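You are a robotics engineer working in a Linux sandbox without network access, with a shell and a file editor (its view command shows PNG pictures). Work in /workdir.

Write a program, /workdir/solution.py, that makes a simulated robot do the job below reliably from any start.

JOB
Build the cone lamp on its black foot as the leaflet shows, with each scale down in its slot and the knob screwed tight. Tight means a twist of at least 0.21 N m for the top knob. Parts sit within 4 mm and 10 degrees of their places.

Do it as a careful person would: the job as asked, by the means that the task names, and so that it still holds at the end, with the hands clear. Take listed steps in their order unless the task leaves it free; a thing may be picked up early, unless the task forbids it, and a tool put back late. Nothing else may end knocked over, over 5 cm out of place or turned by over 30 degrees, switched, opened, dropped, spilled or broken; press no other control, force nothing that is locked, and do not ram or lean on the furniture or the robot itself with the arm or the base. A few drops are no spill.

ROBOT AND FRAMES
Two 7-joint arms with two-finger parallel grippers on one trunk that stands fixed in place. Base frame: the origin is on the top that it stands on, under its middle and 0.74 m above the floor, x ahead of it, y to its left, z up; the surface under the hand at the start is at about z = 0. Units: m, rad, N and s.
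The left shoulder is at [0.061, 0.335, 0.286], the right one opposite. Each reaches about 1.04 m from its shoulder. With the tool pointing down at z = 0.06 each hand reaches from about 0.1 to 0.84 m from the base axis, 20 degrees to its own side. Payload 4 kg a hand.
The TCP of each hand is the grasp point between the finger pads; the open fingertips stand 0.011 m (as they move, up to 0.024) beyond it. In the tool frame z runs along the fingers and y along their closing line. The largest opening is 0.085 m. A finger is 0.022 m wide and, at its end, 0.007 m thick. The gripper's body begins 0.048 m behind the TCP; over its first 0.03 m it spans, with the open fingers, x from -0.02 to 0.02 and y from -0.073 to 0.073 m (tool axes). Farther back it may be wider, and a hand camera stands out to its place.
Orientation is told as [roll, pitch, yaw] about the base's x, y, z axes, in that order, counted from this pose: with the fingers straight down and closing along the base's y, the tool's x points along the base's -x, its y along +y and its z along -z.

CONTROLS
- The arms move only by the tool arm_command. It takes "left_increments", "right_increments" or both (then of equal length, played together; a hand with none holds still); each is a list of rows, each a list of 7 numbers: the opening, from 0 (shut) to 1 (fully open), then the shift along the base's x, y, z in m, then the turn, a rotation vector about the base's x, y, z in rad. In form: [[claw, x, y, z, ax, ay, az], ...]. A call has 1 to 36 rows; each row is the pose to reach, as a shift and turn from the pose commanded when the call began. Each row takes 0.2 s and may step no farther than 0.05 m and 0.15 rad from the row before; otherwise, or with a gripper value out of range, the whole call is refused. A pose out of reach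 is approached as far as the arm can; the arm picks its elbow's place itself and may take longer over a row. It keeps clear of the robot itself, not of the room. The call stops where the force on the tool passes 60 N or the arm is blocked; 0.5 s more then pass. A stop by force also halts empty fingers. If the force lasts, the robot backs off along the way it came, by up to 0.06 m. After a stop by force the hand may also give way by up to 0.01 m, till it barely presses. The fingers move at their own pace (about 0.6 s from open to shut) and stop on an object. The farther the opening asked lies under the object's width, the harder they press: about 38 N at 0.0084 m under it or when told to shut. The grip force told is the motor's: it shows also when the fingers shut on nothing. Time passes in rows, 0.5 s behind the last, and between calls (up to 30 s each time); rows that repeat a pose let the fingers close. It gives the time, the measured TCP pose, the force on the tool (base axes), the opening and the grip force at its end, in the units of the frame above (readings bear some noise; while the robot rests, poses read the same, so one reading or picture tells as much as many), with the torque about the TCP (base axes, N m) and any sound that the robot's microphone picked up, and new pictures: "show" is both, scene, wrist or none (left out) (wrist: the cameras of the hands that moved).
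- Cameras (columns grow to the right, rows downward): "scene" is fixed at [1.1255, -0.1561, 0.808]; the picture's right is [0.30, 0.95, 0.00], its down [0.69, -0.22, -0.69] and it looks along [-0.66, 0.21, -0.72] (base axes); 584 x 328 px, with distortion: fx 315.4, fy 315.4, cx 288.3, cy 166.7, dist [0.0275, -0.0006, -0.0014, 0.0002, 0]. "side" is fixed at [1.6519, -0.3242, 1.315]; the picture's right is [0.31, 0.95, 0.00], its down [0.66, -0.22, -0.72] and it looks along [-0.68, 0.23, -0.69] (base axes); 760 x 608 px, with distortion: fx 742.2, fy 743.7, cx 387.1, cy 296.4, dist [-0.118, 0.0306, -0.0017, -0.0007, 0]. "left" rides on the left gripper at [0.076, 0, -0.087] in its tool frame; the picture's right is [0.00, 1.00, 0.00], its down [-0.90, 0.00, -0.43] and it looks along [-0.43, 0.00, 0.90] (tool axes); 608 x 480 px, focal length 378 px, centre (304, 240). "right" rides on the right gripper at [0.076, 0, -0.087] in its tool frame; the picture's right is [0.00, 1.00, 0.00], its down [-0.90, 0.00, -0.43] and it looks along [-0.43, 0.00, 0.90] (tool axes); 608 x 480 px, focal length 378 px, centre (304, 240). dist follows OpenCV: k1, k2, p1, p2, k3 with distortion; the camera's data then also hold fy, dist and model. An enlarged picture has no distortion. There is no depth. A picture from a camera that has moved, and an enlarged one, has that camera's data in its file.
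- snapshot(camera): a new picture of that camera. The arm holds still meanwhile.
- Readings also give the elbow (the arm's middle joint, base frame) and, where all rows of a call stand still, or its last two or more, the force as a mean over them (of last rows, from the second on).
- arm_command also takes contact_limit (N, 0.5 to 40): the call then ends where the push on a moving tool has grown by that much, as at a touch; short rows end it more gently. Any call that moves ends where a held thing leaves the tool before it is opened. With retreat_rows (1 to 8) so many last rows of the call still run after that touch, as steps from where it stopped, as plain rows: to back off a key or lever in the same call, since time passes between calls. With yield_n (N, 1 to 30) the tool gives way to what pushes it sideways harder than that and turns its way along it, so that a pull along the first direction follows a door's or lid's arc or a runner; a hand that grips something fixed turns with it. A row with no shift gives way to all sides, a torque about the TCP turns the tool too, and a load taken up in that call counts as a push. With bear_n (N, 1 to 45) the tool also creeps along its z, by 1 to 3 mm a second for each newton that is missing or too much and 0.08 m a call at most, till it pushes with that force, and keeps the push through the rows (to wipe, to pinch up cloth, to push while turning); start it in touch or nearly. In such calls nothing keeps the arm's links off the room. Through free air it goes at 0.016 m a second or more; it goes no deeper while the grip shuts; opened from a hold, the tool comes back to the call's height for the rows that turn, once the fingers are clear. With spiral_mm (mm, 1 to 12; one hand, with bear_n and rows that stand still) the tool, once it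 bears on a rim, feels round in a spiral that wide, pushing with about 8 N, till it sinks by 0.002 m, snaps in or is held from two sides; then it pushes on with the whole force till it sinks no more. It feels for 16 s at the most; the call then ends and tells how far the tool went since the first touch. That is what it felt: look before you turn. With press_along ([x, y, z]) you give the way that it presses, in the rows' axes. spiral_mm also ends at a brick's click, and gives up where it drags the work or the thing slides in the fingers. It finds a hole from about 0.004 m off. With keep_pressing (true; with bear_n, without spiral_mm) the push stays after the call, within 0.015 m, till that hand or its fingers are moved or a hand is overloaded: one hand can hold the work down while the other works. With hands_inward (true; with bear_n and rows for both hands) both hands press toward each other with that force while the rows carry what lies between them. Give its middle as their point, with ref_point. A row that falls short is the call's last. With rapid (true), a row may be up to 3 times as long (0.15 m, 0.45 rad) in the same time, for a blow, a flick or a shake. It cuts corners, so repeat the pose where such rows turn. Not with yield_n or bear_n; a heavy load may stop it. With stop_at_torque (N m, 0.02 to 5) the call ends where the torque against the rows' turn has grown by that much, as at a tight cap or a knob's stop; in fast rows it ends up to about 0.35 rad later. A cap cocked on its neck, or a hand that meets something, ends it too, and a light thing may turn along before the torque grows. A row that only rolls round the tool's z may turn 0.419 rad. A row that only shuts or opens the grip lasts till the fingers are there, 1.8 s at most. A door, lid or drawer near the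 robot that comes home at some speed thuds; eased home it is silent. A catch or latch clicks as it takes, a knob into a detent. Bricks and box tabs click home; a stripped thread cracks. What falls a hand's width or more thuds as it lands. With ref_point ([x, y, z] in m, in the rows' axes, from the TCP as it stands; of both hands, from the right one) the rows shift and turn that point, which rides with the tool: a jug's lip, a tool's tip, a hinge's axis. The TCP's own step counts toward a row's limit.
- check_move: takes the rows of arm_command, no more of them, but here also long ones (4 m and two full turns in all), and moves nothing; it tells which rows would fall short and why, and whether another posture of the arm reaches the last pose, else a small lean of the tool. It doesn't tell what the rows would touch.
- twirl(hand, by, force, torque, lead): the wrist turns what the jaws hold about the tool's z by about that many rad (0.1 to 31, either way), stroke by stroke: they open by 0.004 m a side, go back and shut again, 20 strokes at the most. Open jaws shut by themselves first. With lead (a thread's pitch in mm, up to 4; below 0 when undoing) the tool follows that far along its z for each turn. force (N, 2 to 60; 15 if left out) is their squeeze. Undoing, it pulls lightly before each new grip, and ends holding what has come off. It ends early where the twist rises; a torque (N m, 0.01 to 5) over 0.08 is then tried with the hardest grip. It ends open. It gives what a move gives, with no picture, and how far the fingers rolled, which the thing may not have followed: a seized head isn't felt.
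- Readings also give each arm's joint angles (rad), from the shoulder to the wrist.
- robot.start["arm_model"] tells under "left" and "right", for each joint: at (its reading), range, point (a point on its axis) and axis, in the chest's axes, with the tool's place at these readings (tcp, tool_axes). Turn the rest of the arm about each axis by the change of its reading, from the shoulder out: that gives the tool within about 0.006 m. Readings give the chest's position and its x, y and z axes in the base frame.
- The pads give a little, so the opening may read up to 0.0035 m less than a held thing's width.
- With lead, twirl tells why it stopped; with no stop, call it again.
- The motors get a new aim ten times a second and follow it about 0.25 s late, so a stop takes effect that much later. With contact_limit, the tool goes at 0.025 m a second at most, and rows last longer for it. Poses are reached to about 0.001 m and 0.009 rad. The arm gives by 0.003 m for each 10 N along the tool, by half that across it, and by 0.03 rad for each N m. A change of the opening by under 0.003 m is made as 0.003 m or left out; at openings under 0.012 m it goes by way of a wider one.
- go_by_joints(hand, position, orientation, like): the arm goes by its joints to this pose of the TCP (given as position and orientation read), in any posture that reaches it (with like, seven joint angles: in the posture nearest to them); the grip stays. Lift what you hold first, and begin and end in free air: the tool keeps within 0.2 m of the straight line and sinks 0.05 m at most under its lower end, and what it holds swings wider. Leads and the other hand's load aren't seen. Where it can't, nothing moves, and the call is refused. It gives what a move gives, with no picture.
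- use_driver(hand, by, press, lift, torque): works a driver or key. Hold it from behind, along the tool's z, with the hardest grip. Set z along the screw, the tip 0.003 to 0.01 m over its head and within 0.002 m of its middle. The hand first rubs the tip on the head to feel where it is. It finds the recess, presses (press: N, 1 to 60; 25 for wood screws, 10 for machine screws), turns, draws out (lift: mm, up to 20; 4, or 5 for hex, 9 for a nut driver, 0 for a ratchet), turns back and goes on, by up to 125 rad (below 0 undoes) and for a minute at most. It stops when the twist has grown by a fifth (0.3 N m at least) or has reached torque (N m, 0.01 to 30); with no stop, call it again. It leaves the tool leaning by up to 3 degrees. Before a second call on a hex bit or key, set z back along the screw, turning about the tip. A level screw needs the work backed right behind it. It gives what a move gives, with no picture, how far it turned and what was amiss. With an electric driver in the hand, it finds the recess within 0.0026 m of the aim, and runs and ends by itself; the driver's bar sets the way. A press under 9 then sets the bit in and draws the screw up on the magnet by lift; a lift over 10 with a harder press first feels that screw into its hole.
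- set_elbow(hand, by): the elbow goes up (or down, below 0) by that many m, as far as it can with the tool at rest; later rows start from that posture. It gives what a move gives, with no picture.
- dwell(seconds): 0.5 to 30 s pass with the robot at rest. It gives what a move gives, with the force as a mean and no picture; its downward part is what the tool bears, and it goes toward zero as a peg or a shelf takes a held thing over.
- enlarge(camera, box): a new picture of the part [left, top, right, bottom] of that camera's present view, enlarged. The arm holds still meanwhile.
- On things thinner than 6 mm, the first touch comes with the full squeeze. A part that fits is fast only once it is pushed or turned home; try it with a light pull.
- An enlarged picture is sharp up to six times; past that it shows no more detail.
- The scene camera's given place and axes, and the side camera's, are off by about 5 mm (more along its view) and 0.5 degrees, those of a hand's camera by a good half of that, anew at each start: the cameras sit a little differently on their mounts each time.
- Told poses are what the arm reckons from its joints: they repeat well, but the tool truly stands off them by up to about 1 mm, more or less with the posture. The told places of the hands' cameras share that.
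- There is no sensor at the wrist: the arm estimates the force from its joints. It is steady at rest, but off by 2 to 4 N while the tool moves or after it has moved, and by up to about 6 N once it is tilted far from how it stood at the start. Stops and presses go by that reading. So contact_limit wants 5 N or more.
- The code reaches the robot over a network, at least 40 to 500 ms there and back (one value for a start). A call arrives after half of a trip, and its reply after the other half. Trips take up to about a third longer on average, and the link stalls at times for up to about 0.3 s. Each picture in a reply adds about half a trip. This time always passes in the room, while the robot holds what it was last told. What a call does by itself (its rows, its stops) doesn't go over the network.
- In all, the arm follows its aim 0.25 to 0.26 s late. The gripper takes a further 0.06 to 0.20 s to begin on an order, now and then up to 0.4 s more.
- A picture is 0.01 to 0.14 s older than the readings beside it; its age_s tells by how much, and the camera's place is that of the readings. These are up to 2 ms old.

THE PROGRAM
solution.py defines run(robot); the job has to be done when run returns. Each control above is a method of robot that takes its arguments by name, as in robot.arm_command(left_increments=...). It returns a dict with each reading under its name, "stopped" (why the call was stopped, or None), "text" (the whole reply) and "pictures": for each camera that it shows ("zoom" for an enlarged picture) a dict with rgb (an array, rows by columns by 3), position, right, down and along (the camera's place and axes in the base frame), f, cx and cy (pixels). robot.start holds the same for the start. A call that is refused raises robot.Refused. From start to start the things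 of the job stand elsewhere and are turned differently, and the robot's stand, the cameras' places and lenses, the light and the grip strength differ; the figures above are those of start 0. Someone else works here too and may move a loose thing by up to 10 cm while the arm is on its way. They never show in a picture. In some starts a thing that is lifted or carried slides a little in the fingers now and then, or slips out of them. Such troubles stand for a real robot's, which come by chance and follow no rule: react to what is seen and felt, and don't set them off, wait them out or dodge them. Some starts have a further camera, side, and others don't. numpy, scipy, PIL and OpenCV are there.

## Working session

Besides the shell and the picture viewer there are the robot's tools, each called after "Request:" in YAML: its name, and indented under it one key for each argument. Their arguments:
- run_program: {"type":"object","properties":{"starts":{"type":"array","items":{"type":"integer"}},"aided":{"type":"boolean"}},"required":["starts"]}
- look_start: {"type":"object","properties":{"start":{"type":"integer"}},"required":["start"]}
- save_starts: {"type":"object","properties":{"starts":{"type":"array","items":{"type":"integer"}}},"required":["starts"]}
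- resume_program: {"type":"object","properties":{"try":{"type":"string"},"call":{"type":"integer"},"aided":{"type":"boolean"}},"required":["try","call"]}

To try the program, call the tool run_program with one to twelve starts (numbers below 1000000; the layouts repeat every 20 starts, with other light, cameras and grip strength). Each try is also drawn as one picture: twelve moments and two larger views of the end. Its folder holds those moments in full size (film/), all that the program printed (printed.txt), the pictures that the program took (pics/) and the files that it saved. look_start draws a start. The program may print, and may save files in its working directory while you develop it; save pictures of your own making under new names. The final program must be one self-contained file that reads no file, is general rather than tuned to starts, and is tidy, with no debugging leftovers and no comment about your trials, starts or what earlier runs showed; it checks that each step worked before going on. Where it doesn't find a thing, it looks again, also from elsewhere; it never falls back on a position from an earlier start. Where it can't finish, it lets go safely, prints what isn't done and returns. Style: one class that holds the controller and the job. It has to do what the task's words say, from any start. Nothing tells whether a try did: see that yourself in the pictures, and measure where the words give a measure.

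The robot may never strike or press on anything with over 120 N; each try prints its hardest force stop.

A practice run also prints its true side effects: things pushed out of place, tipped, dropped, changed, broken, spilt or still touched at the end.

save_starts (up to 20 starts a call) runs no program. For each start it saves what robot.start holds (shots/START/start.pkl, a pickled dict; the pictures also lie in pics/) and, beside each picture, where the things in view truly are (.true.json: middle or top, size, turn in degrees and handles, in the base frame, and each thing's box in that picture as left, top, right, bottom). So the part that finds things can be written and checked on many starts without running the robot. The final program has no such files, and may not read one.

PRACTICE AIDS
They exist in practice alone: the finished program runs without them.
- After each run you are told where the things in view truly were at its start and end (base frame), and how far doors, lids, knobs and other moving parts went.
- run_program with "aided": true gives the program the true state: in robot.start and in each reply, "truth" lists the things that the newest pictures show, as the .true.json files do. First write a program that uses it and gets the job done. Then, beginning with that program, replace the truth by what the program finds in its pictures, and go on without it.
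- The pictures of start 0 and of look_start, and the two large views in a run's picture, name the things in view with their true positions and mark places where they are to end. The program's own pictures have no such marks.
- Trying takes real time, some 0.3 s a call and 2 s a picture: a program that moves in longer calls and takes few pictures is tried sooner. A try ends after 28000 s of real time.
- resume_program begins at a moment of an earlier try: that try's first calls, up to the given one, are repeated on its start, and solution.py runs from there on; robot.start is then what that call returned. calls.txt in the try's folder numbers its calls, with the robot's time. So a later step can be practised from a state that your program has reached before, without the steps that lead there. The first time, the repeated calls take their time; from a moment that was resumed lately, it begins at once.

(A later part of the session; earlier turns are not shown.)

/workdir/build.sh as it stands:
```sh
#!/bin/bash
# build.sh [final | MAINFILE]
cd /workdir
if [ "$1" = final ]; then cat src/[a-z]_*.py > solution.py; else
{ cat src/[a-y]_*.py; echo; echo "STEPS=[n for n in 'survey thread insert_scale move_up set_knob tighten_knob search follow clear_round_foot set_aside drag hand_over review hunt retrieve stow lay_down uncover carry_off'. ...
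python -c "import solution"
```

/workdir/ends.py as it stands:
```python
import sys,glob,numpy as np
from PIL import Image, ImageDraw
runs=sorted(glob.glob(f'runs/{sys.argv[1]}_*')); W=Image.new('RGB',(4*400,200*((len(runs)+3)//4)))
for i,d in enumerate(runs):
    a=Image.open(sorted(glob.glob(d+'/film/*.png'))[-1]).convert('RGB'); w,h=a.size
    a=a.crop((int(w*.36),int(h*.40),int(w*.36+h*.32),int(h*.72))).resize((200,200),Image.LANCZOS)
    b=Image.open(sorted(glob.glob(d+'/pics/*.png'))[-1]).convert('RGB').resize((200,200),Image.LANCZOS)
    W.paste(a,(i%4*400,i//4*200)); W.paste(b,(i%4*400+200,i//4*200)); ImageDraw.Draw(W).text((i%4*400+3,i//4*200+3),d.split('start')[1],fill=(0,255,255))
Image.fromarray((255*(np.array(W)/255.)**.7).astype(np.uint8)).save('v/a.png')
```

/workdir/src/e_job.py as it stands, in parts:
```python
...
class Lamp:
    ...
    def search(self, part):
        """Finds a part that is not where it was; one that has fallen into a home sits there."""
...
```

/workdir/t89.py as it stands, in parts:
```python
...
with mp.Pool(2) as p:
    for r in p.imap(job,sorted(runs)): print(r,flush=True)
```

```bash
cd /workdir; cat t80.py; wc -l src/*.py
```

```text
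from vo import *
import json,re,time
def pic(run,n,M=np.eye(4)):
    f=sorted(glob.glob(f'runs/{run}/pics/{n:03d}_*.png'))[0]; p=json.load(open(f[:-3]+'json')); rgb=np.array(Image.open(f).convert('RGB'))
    T=pose(*p['position']);T[:3,:3]=Rotation.from_matrix(np.c_[p['right'],p['down'],p['along']]).as_matrix()
    return Record(rgb=rgb,told=T,T=T@M,f=p['f'],centre=np.array([p['cx'],p['cy']])-.5,root=cv2.GaussianBlur(np.sqrt(rgb.astype(np.float32)+8),(0,0),0.8),slopes={},fingers=carry(T@inv(CAMERA),finger_faces(.085)))
def before(run,step):
    return state(run,int(re.search(step+r' +#(\d+)',open(f'runs/{run}/log.txt').read())[1]))
def scene():
    d=before('054_start215','thread small ring')
    for h in d.hands: d.add(ARM_BASE,pose(*h.shoulder[:2]))
    return d
if __name__=='__main__':
    d=scene(); views=[pic('062_start275',n) for n in (607,611,616,623)]; part=d.rings[2]
    fits=tumbled(part.shape,views,np.array([.307,-.111]),.02,[part.T],d.others(part),np.random.default_rng(0)); f=max(fits,key=weight)
    print(where(f.T),f.share,six(inv(d.kit)@f.T)); np.save('ring275.npy',f.T); part.T=f.T
    P=carry(inv(d.kit)@f.T,part.shape.cloud)*1000; print(P.min(0),P.max(0)); print('foot',six(inv(d.kit)@d.foot.T))
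    print(d.handiest(part,[part.shape.grips]).cost, d.best_drag(part))
    balls,everything=hand_balls(0),d.obstacles()
    for (frame,means,steps),hand in itertools.product(d.shoves(part),d.hands):
        e=d.effort(hand,frame@means.tools,balls,d.obstacles(part) if means.hooked else everything)
        if e.min()<60: print(round(wrap(heading(frame)-heading(d.kit))/DEG),hand.name[0],means.hooked,e.min().round(1),round(180-lean(frame@means.tools[e.argmin()])/DEG),end=' | ')
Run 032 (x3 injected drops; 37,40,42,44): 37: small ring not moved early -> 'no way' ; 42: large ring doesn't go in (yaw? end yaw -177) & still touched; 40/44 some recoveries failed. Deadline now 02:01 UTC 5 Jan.
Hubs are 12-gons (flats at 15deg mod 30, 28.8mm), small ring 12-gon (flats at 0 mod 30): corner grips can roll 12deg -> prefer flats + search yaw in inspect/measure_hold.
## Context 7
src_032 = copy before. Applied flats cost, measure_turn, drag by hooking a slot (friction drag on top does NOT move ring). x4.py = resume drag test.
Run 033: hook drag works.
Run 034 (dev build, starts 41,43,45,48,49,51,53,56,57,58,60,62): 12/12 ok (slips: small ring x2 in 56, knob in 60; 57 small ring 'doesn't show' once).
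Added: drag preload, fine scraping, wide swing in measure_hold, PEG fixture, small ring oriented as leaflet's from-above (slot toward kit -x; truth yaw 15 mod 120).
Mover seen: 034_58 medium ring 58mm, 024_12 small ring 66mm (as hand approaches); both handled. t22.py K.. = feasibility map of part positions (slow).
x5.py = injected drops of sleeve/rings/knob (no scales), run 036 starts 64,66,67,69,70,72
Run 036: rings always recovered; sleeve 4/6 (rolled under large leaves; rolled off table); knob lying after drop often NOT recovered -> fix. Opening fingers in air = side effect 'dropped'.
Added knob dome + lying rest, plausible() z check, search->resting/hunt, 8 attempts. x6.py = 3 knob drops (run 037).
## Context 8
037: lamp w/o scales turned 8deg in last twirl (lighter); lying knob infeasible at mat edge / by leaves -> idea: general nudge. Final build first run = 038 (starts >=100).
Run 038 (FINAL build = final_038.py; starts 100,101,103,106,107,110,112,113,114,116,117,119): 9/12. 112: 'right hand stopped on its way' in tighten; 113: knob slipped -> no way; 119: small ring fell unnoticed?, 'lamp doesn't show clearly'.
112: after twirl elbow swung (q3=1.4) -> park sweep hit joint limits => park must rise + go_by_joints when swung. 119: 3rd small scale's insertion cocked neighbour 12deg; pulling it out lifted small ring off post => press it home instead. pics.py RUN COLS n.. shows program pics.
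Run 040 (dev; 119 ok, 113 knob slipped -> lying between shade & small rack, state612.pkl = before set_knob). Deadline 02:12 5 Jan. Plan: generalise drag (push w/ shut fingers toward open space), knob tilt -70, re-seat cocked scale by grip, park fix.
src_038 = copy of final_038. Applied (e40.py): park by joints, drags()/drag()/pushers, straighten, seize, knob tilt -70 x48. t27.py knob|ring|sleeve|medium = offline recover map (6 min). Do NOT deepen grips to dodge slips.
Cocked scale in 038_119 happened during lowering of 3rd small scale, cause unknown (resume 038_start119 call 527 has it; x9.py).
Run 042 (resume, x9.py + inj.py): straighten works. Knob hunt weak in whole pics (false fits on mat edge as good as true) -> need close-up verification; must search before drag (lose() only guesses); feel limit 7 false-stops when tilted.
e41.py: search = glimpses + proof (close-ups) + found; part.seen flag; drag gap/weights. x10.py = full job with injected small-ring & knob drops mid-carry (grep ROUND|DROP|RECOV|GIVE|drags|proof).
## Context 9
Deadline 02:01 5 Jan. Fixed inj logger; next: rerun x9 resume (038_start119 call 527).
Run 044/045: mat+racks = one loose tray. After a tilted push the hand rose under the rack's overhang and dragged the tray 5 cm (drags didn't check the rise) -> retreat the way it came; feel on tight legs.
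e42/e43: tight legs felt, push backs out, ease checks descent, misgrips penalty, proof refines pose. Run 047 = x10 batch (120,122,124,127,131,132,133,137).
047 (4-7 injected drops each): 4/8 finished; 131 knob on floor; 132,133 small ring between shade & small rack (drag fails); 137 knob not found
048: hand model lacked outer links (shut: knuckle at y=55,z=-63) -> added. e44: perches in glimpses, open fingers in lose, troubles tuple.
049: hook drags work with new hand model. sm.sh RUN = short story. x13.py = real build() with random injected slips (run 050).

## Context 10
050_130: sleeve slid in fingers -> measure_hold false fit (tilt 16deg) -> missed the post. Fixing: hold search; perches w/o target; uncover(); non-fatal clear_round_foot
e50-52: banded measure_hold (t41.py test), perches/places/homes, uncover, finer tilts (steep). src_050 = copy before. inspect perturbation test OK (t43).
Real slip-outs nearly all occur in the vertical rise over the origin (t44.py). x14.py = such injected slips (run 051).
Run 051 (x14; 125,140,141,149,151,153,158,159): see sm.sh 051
   176 src/a_geom.py
   241 src/b_models.py
   306 src/c_vision.py
    74 src/d_arm.py
  1086 src/e_job.py
     5 src/z_run.py
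  1888 total
```

View /workdir/runs/062_start279/film.png

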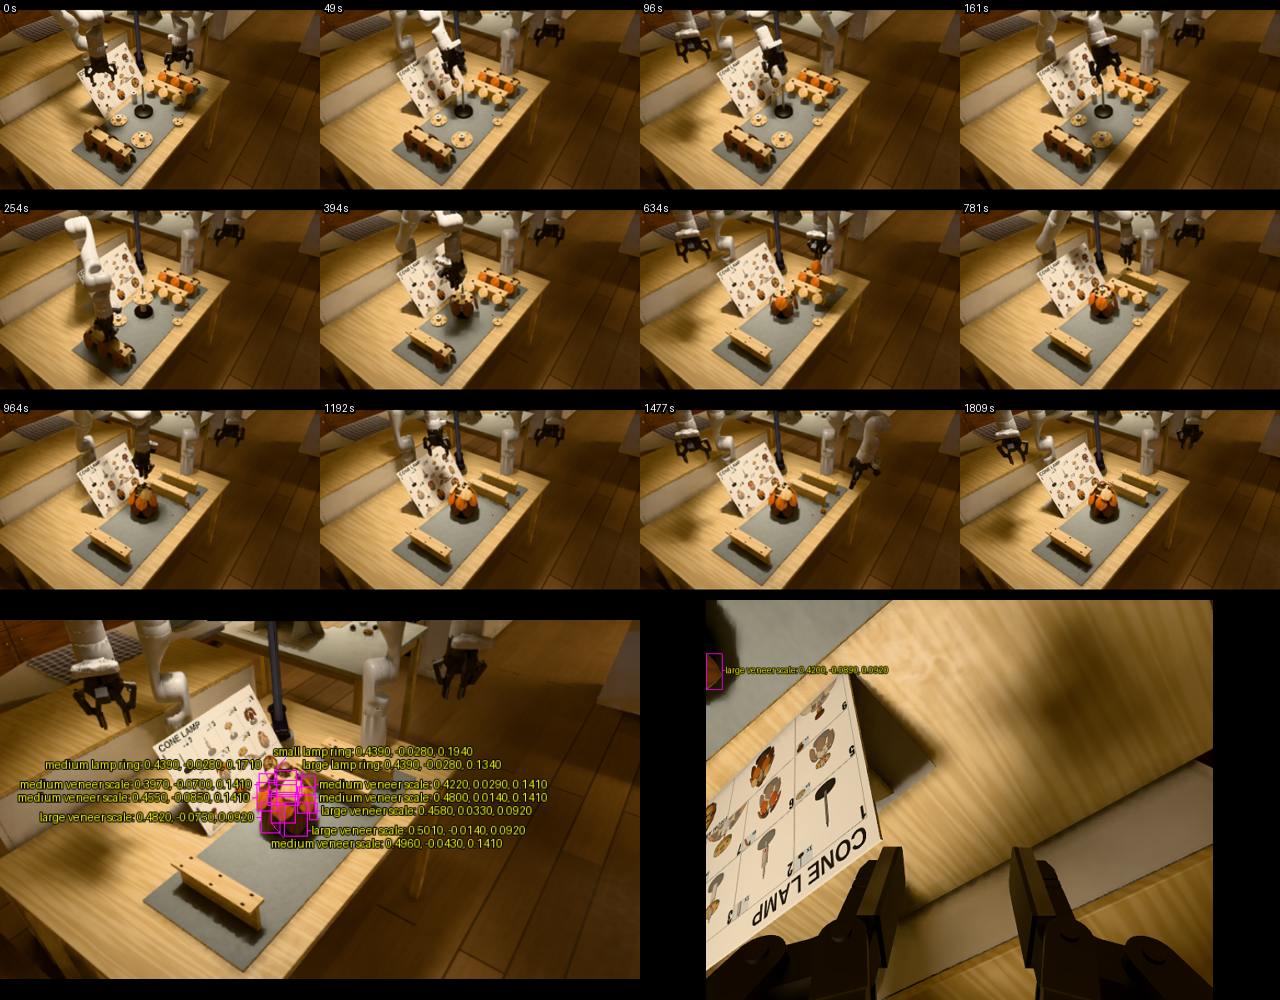

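```bash
cd /workdir; sed -n 760,1090p src/e_job.py
```

```text
        rings = [ring for ring, kind in zip(self.rings, SCALES) if kind is part.shape and ring.seat]
        return self.vacancies(*self.racks, *rings)

    def places(self, part):
        """The poses on the foot in which a part rests on what is there already, or the knob on its thread."""
        if part is self.knob:
            return pose(z=THREAD_TOP, rz=np.arange(32) * 11.25 * DEG)
        height = FOOT_TOP + sum(below.shape.height for below in self.seated_on(self.foot) if below is not part)
        if part is self.sleeve:
            places = pose(z=height, rz=np.arange(32) * 11.25 * DEG)
            return np.concatenate([places, places @ pose(z=SLEEVE.height, rx=np.pi)])
        places = pose(z=height, rz=np.arange(30, 390, 60) * DEG)
        if part.shape.fold == 3:  # the leaflet has one small scale pointing to its reader's right
            return places[np.cos(3 * heading(inv(self.kit) @ self.foot.T @ places)) < 0.1]
        return places

    def stow(self, hand):
        """Frees a hand: a scale goes into a vacant slot, in a rack if it can, and anything else on to the table."""
        if not is_scale(hand.load):
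            return self.set_down(hand)
        homes = self.homes(hand.load)
        costs = self.ease(hand, np.array([base.T @ slot for base, slot in homes]))
        if costs.min() > TOO_COSTLY:
            return self.lay_down(hand)
        self.put(hand, *homes[np.argmin(costs + [8 * bool(base.seat) for base, _ in homes])], TAB, 0.02)

    def set_aside(self, part):
        """Brings a part toward a free piece of the mat: by carrying it there, from hand to hand, or by sliding it."""
        for places in self.free_places(part):
            cost = self.plan(part, places, 0.03).cost
            if cost < TOO_COSTLY:
                break
        if cost > TOO_COSTLY and self.handiest(part, part.shape.makeshifts).grips:
            self.set_down(self.hand_over(part))
        elif cost < 10 or not (self.drag(part) or cost > TOO_COSTLY and self.uncover(part)):
            self.set_down(self.take(part, places, 0.03).hand)

    def uncover(self, part):
        """Moves the scale that hangs nearest to a part to a rack's slot far off, and tells whether that can be done."""
        def distance(T):
            return norm((T @ pose(x=0.03) - part.T)[:2, 3])

        near = [scale for rack in self.racks for scale in self.seated_on(rack) if distance(scale.T) < 0.13]
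        homes = [(rack, slot) for rack, slot in self.vacancies(*self.racks) if distance(rack.T @ slot) > 0.15]
        if not (near and homes):
            return False
        scale = min(near, key=lambda scale: distance(scale.T))
        self.move_up(scale, homes, scale.T)
        return True

    def drag(self, part):
        """Slides a part to where it is easier to take, and tells whether there is such a way."""
        best = part.T[2, 3] < 0.09 and self.best_drag(part)
        if not best:
            return False
        hand, part.origin, part.seen = best.hand, part.T, False
        self.misgrips.append(best.ends[0])
        self.travel(hand, best.ends[1], 0)
        if not best.hooked or self.inspect(hand, part):
            start, clear = pose(*(part.T - part.origin)[:2, 3]) @ best.ends
            self.glide(hand, clear)
            touched = not self.feel(hand, pose(z=-0.01 * best.hooked) @ start, 7 if best.hooked else 12, 2 * MM)
            if touched == best.hooked:
                start = pose(z=-1.5 * MM * best.hooked) @ hand.aim
                self.glide(hand, start)
                self.feel(hand, best.ways[-1] @ start, 14)
                slid = pose(*(hand.aim - start)[:2, 3])
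                part.T = best.poses[length((best.ways - slid)[:, :2, 3]).argmin()]
                clear = slid @ clear if best.hooked else clear
                self.glide(hand, clear if best.hooked else start)
            self.glide(hand, clear)
        return True

    def meeting(self, giver, taker, poses):
        """The giver's pose and the taker's grip with which the load, in one of some poses, changes hands best."""
        grips, tree = giver.load.shape.passing_grips, self.obstacles(giver.load)
        giving, taking = poses[:, None] @ inv(giver.hold), poses[:, None] @ grips.tools
        costs = grips.costs + clash(grips.tools, grips.width + PLAY, inv(giver.hold), giver.grips.width + PLAY)
        for hand, tools, width in ((giver, giving, giver.grips.width), (taker, taking, grips.width)):
            costs = costs + self.effort(hand, tools, hand_balls(width), tree)
            costs += strain(hand.shoulder, tools @ pose(z=-0.11)) + 4 * tools[..., 1:3, 2] @ (hand.side, 0.5)
        if costs.min() > TOO_COSTLY:
            raise RuntimeError(f"the hands can't pass the {giver.load.shape.name} to each other")
        best, grip = np.unravel_index(costs.argmin(), costs.shape)
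        return giving[best, 0], grips.tools[grip]

    def hand_over(self, part):
        """Takes a part by a makeshift and passes it to the other hand, which it gives."""
        plan = self.take(part, part.T[None], 0.03, self.handiest(part, part.shape.makeshifts).grips)
        giver, taker = sorted(self.hands, key=lambda hand: hand is not plan.hand)
        grips, origin = part.shape.passing_grips, part.origin
        giving, grip = self.meeting(giver, taker, pose(0.42, 0, 0.42) @ any_way(self.chance, 4000))
        self.travel(giver, giving)
        self.go(taker, part.T @ grip @ pose(z=-0.11), grips.width + PLAY)
        self.measure_swing(giver, taker)
        grip = self.meeting(giver, taker, part.T[None])[1]
        self.glide(taker, part.T @ grip @ pose(z=-0.11))
        for _ in range(2):
            lift = pose(*(-0.045 * (part.T @ grip)[:3, 2]))
            self.glide(taker, lift @ part.T @ grip)
            if not self.inspect(taker, part):
                raise RuntimeError(f"the {part.shape.name} doesn't show in the fingers")
            giver.hold = inv(self.tcp(giver)) @ part.T
        if not self.grasp(taker, part, grips, grip, lift):
            raise RuntimeError(f"the {part.shape.name} could not be handed over")
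        giver.load, part.origin = None, origin
        self.set_fingers(giver, giver.grips.width + PLAY)
        self.glide(giver, giver.aim @ pose(z=-0.11))
        return taker

    def recover(self):
        """Empties the hands."""
        for hand in self.hands:
            with contextlib.suppress(RuntimeError):
                if hand.load:
                    self.stow(hand)
            if hand.load:
                self.lay_down(hand)

    def attempt(self, step, *arguments, tries=8):
        """Runs a step, and begins it anew where it went wrong."""
        for tries_left in reversed(range(tries)):
            try:
                self.recover()
                return step(*arguments)
            except self.troubles as trouble:
                if not tries_left:
                    raise
                print(f"Trying again: {trouble}.")

    # ------------------------------------------------------------ the steps of the leaflet

    def make_reachable(self, part, goals, rise, limit=TOO_COSTLY, scene=None):
        """Finds a loose part if it is lost, and moves it or what is in its way until it can be brought to a goal."""
        for bound in (limit, limit, limit, TOO_COSTLY, TOO_COSTLY):
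            if not part.seen:
                self.search(part)
            if part.seat or self.plan(part, goals, rise, scene=scene).cost < bound:
                return
            self.set_aside(part)

    def thread(self, part):
        """Puts the sleeve or a ring on the post, down to what is there already."""
        places = self.places(part)
        height = places[0, 2, 3]
        rise = POST_TOP + 0.014 - height
        self.make_reachable(part, self.foot.T @ places, rise)
        if not part.seat:
            plan = self.take(part, self.foot.T @ places, rise)
            self.put(plan.hand, self.foot, places[plan.index], HEX_TOP - height, rise)
        part.T = pose(*self.foot.T[:2, 3], height, rz=heading(part.T))
        self.things.sort(key=lambda thing: thing is part)
        hand = self.nearest_hand(part)
        self.set_fingers(hand, WIDEST)
        if not self.check_lamp(hand, turn=0.1 * bool(part.shape.fold)):
            part.seat, part.seen = None, False
            raise RuntimeError(f"the {part.shape.name} doesn't show on the post")

    def nearest_hand(self, thing):
        return min(self.hands, key=lambda hand: norm((hand.aim - thing.T)[:3, 3]))

    def clear_round_foot(self):
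        """Moves the loose parts to which the shade would bar the way; one that can't be moved yet waits its turn."""
        goals = self.foot.T @ pose(z=POST_TOP, rz=np.arange(12) * 30 * DEG)
        for tier, part in enumerate((*self.rings[1:], self.knob), 1):
            later = self.others(self.sleeve, *self.rings[:tier], *itertools.chain(*self.scales[:tier]))
            with contextlib.suppress(*self.troubles):
                self.attempt(self.make_reachable, part, goals, 0.01, 5, [*later, Record(shape=SHADE, T=self.foot.T)],
                             tries=3)

    def insert_scale(self, ring, scales):
        """Brings the next scale to a slot of its ring; one that can't go there is put into a better place first."""
        waiting, slots = [scale for scale in scales if scale.seat and scale.seat is not ring], self.vacant(ring)
        for scale in scales:
            if not scale.seat and not (waiting and self.can_wait(scale)):
                return self.retrieve(scale, bool(waiting))
        if not waiting:
            return
        costs = np.minimum([[plan.cost for plan in self.plans(scale, ring.T @ slots, 0.02)] for scale in waiting], 100)
        k, slot = min(zip(*linear_sum_assignment(costs)), key=lambda pair: costs[pair])
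        scale = waiting[k]
        if costs[k, slot] > TOO_COSTLY:
            return self.move_up(scale, self.vacancies(*self.racks), ring.T @ slots[slot])
        hand = self.take(scale, ring.T @ slots[[slot]], 0.02).hand
        self.put(hand, ring, slots[slot], TAB, 0.02)
        self.set_fingers(hand, WIDEST)
        if not self.confirm(scale, self.check_lamp(hand, scale, turn=0.08) or self.look(hand, scale)):
            raise RuntimeError(f"a {scale.shape.name} doesn't sit in its slot")

    def move_up(self, scale, homes, goal):
        """Puts a scale into that one of some homes from which it is best brought to a goal."""
        if not homes:
            raise RuntimeError(f"there is no way to bring the {scale.shape.name} to its place")
        places = np.array([rack.T @ slot for rack, slot in homes])
        onward = [self.plan(Record(shape=scale.shape, T=T, seat=scale.seat), goal[None], 0.02).cost for T in places]
        best = np.argmin(np.add(onward, [plan.cost for plan in self.plans(scale, places, 0.02)]))
        self.put(self.take(scale, places[[best]], 0.02).hand, *homes[best], TAB, 0.02)

    def can_wait(self, scale):
        """Tells whether a fallen scale lies away from the lamp, where there is more room once its rack is empty."""
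        return scale.seen and scale.T[2, 3] < 0.07 and norm((scale.T - self.foot.T)[:2, 3]) > 0.19

    def retrieve(self, scale, others_left):
        """Finds a fallen scale and puts it into a vacant slot; where its head is out of reach it changes hands."""
        self.search(scale)
        if scale.seat:
            return
        for base, slot in self.homes(scale):
            if base.seat and self.sits(scale.T, base.T @ slot, 8.5 * MM, 25 * DEG):
                return self.straighten(scale, base, slot)
        goals, grips = np.array([base.T @ slot for base, slot in self.homes(scale)]), scale.shape.steep_grips
        if self.plan(scale, goals, 0.02, grips).cost < TOO_COSTLY:
            self.stow(self.take(scale, goals, 0.02, grips).hand)
        elif self.handiest(scale, scale.shape.makeshifts).grips:
            self.stow(self.hand_over(scale))
        elif not (others_left and self.can_wait(scale) or self.carry_off(scale) or self.drag(scale)
                  or self.uncover(scale)):
            raise RuntimeError(f"there is no way to take the fallen {scale.shape.name}")

    def carry_off(self, scale):
        """Brings a scale by any grip to a free piece of the mat, and tells whether that can be done."""
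        grips = self.handiest(scale, [scale.shape.steep_grips, *scale.shape.leaf_grips]).grips
        if not grips or length((self.free_places(scale)[0] - scale.T)[:, :2, 3]).min() < 0.1:
            return False
        self.lay_down(self.take(scale, scale.T[None], 0.03, grips).hand)
        return True

    def straighten(self, scale, ring, slot):
        """Pushes a scale home that stands cocked in a slot; a pull would take the ring along."""
        goal = ring.T @ slot
        hand = self.seize(scale, goal[None], 0.02, scale.shape.steep_grips).hand
        for height in (scale.T[2, 3] - goal[2, 3], -2.5 * MM):
            self.feel(hand, pose(z=height) @ goal @ inv(hand.hold), 9, 1.5 * MM)
        self.release(hand, ring)

    def confirm(self, scale, view):
        """Tells whether a scale shows down in its slot; if it doesn't, it counts as loose."""
        slot = scale.seat.T @ scale.seat.slots[self.slot_of(scale)]
        fit = refine(scale.shape, slot, [view], (0.001, 0.001, 0.003, 0.03, 0.05, 0.03), 2 * MM, self.screens(scale))
        scale.T = fit.T
        if merit(fit) < 0.3 or not self.sits(fit.T, slot):
            scale.seat = None
        return bool(scale.seat)

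    def review(self, ring):
        """Looks at a full ring from above, and tells whether all its scales sit in their slots."""
        hand, scales = self.nearest_hand(ring), self.seated_on(ring)
        self.station(hand, *ring.T[:2, 3], 0.42, hand.side * 135)
        if not self.check_lamp(hand, turn=0.08):
            self.follow(ring)
        view = self.look(hand, *scales)
        return all([self.confirm(scale, view) for scale in scales])

    def fill(self, tier):
        """Brings scales to a ring until all its slots are seen to hold one."""
        ring, scales = self.rings[tier], self.scales[tier]
        for _ in range(2 * len(scales) + 16):
            if len(self.vacant(ring)):
                self.attempt(self.insert_scale, ring, scales)
            elif self.attempt(self.review, ring):
                return
        raise RuntimeError(f"not all {scales[0].shape.name}s sit in their slots")

    def set_knob(self):
        """Slips the knob over the stud, down to where the thread begins."""
        places, rise = self.places(self.knob), POST_TOP + 0.014 - THREAD_TOP
        self.make_reachable(self.knob, self.foot.T @ places, rise)
        if self.knob.seat:
            return
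        plan = self.take(self.knob, self.foot.T @ places, rise)
        hand = plan.hand
        for _ in range(4):
            final = self.hover(hand, self.foot, places[plan.index], rise) @ inv(hand.hold)
            self.glide(hand, pose(z=rise - 0.011) @ final)
            self.feel(hand, pose(z=-2 * MM) @ final, 7, 2 * MM)
            if self.knob.T[2, 3] > THREAD_TOP + 3 * MM:
                self.move(hand, np.array([hand.aim] * 3), bear_n=8, spiral_mm=3, press_along=[0, 0, -1])
            if self.knob.T[2, 3] < THREAD_TOP + 3 * MM:
                return self.release(hand, self.foot)
            self.feel(hand, pose(z=rise) @ final, 30)
        raise RuntimeError("the knob doesn't go over the stud")

    def tighten_knob(self):
        """Turns the knob down until it is seen on its seat and has taken the twist."""
        grips, tight = TURNING_GRIPS, False
        for _ in range(8):
            self.knob.T = pose(*self.knob.T[:3, 3], rz=heading(self.knob.T))
            plan = self.plan(self.knob, self.knob.T[None], 0.03, grips)
            hand, grip = plan.hand, pose(rz=heading(self.knob.T)) @ plan.grip
            self.travel(hand, pose(z=0.03) @ self.knob.T @ plan.grip, grips.width + PLAY)
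            if not self.inspect(hand, self.knob):
                self.follow(self.foot)
                continue
            if tight and self.knob.T[2, 3] < HEX_TOP + 2 * MM:
                return
            self.glide(hand, pose(*self.knob.T[:3, 3]) @ grip)
            reply = self.call("twirl", hand=hand.name, by=25, torque=TWIST, lead=1)
            tight = "torque asked for" in (reply["stopped"] or "")
            hand.aim, hand.trust, hand.opening = self.tcp(hand), 1, max(self.width(hand), grips.width + PLAY)
            self.knob.T[2, 3] = max(hand.aim[2, 3] - grip[2, 3], HEX_TOP)
            self.glide(hand, pose(z=0.03) @ hand.aim @ pose(rz=-0.2 * hand.side * self.joints(hand)[6]))
        raise RuntimeError("the knob is not tight")

    def build(self):
        """Does the job; where it can't go on, it lets go and tells what is left."""
        steps = [("finding the parts", partial(self.attempt, self.survey)),
                 ("making room", self.clear_round_foot),
                 ("the sleeve", lambda: self.attempt(self.thread, self.sleeve))]
        for tier, (plate, kind) in enumerate(zip(RINGS, SCALES)):
            steps += [(f"the {plate.name}", lambda tier=tier: self.attempt(self.thread, self.rings[tier])),
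                      (f"the {kind.name}s", partial(self.fill, tier))]
        steps += [("the knob", partial(self.attempt, self.set_knob)),
                  ("tightening the knob", partial(self.attempt, self.tighten_knob))]
        try:
            while steps:
                steps[0][1]()
                steps.pop(0)
            print("The lamp is built and the knob is tight.")
        except self.troubles as trouble:
            print(f"Stopping: {trouble}. Not done: {', '.join(name for name, _ in steps)}.")
        self.withdraw()

    def withdraw(self):
        """Leaves both hands empty and clear of everything."""
        for step in (self.recover, *(partial(self.park, hand) for hand in self.hands)):
            with contextlib.suppress(*self.troubles):
                step()
```

```bash
cd /workdir; python - <<'E'
import re
s=open('ends.py').read()
s=s.replace("sorted(glob.glob(d+'/pics/*.png'))[-1]","max(glob.glob(d+'/pics/*.png'),key=lambda f:int(f.split('/')[-1].split('_')[0]))")
open('ends.py','w').write(s)
s=open('t89.py').read()
s=s.replace("        c=[]\n","        c=[]\n        if not re.search(step+r' +#(\\d+)',open(f'runs/{r}/log.txt').read()): out+=' | -'; continue\n").replace("sorted(runs)): print","sorted(runs)[10:]): print")
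open('t89.py','w').write(s)
E
timeout 560 python t89.py
```

```text
10 037_start70 | 0.4 | 0.3 | 0.2 | 0.0 | 0.0 | - | - | -
11 051_start151 | 0.4 | 0.3 | 0.2 | 0.0 | 2.7 | 64.5>65.9(+2.5) | 1.7 | 0.5
12 052_start172 | 0.4 | 0.3 | 0.2 | 0.1 | 0.1 | 1.4>1.6(+0.4) | 2.0 | 0.6
13 054_start213 | 0.4 | 0.3 | 0.2 | 0.1 | 1.0 | 64.2>66.0(+3.3) | 1.7 | 0.4
14 052_start174 | 0.4 | 0.3 | 1.2 | 0.0 | 1.0 | 63.9>64.7(+1.4) | 1.7 | 0.4
15 054_start215 | 0.4 | 0.4 | 0.2 | 0.3 | 0.0 | 64.3>64.9(+1.1) | 1.7 | 0.5
16 052_start176 | 0.4 | 0.3 | 0.2 | 0.0 | 0.0 | 64.6>66.4(+3.1) | 1.7 | 0.4
17 052_start177 | 0.4 | 0.3 | 0.2 | 1.1 | 0.1 | 64.7>66.1(+2.5) | 1.7 | 0.4
18 052_start178 | 0.4 | 0.3 | 0.2 | 3.0 | 1.0 | 64.3>66.2(+3.3) | 1.7 | 0.4
19 051_start159 | 0.6 | 0.3 | 0.2 | 0.0 | 2.0 | 64.5>65.6(+1.8) | 1.7 | 0.5
```

```bash
cd /workdir; ./build.sh final; awk 'length>120' solution.py | wc -l; python -m pyflakes solution.py 2>&1 | head; python -c "import solution"; grep -n "open(\|pickle\|imwrite\|\.save(" solution.py; cp solution.py final_065.py; rm -rf src_065; cp -r src src_065; diff final_061.py final_065.py | wc -l; head -30 solution.py
```

```text
0
python3.13: No module named pyflakes
48
"""Builds the cone lamp: sleeve, three rings with their scales, and the knob.

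Poses are 4 x 4 matrices in the base frame. Things are found by fitting the edges of their
models to the hand cameras' pictures, on the table as well as in the fingers.
"""
import contextlib
import itertools
from functools import partial
from types import SimpleNamespace as Record

import cv2
import numpy as np
from numpy.linalg import inv, norm
from scipy.optimize import least_squares, linear_sum_assignment
from scipy.spatial import cKDTree
from scipy.spatial.transform import Rotation

MM, DEG = 1e-3, np.pi / 180
HANDS = ("left", "right")
NO_FACES = np.zeros((0, 3, 3))


# ---------------------------------------------------------------- poses

def length(v):
    return np.sqrt(np.einsum("...i,...i", v, v))


def unit(v):
    return v / np.maximum(length(v), 1e-12)[..., None]
```

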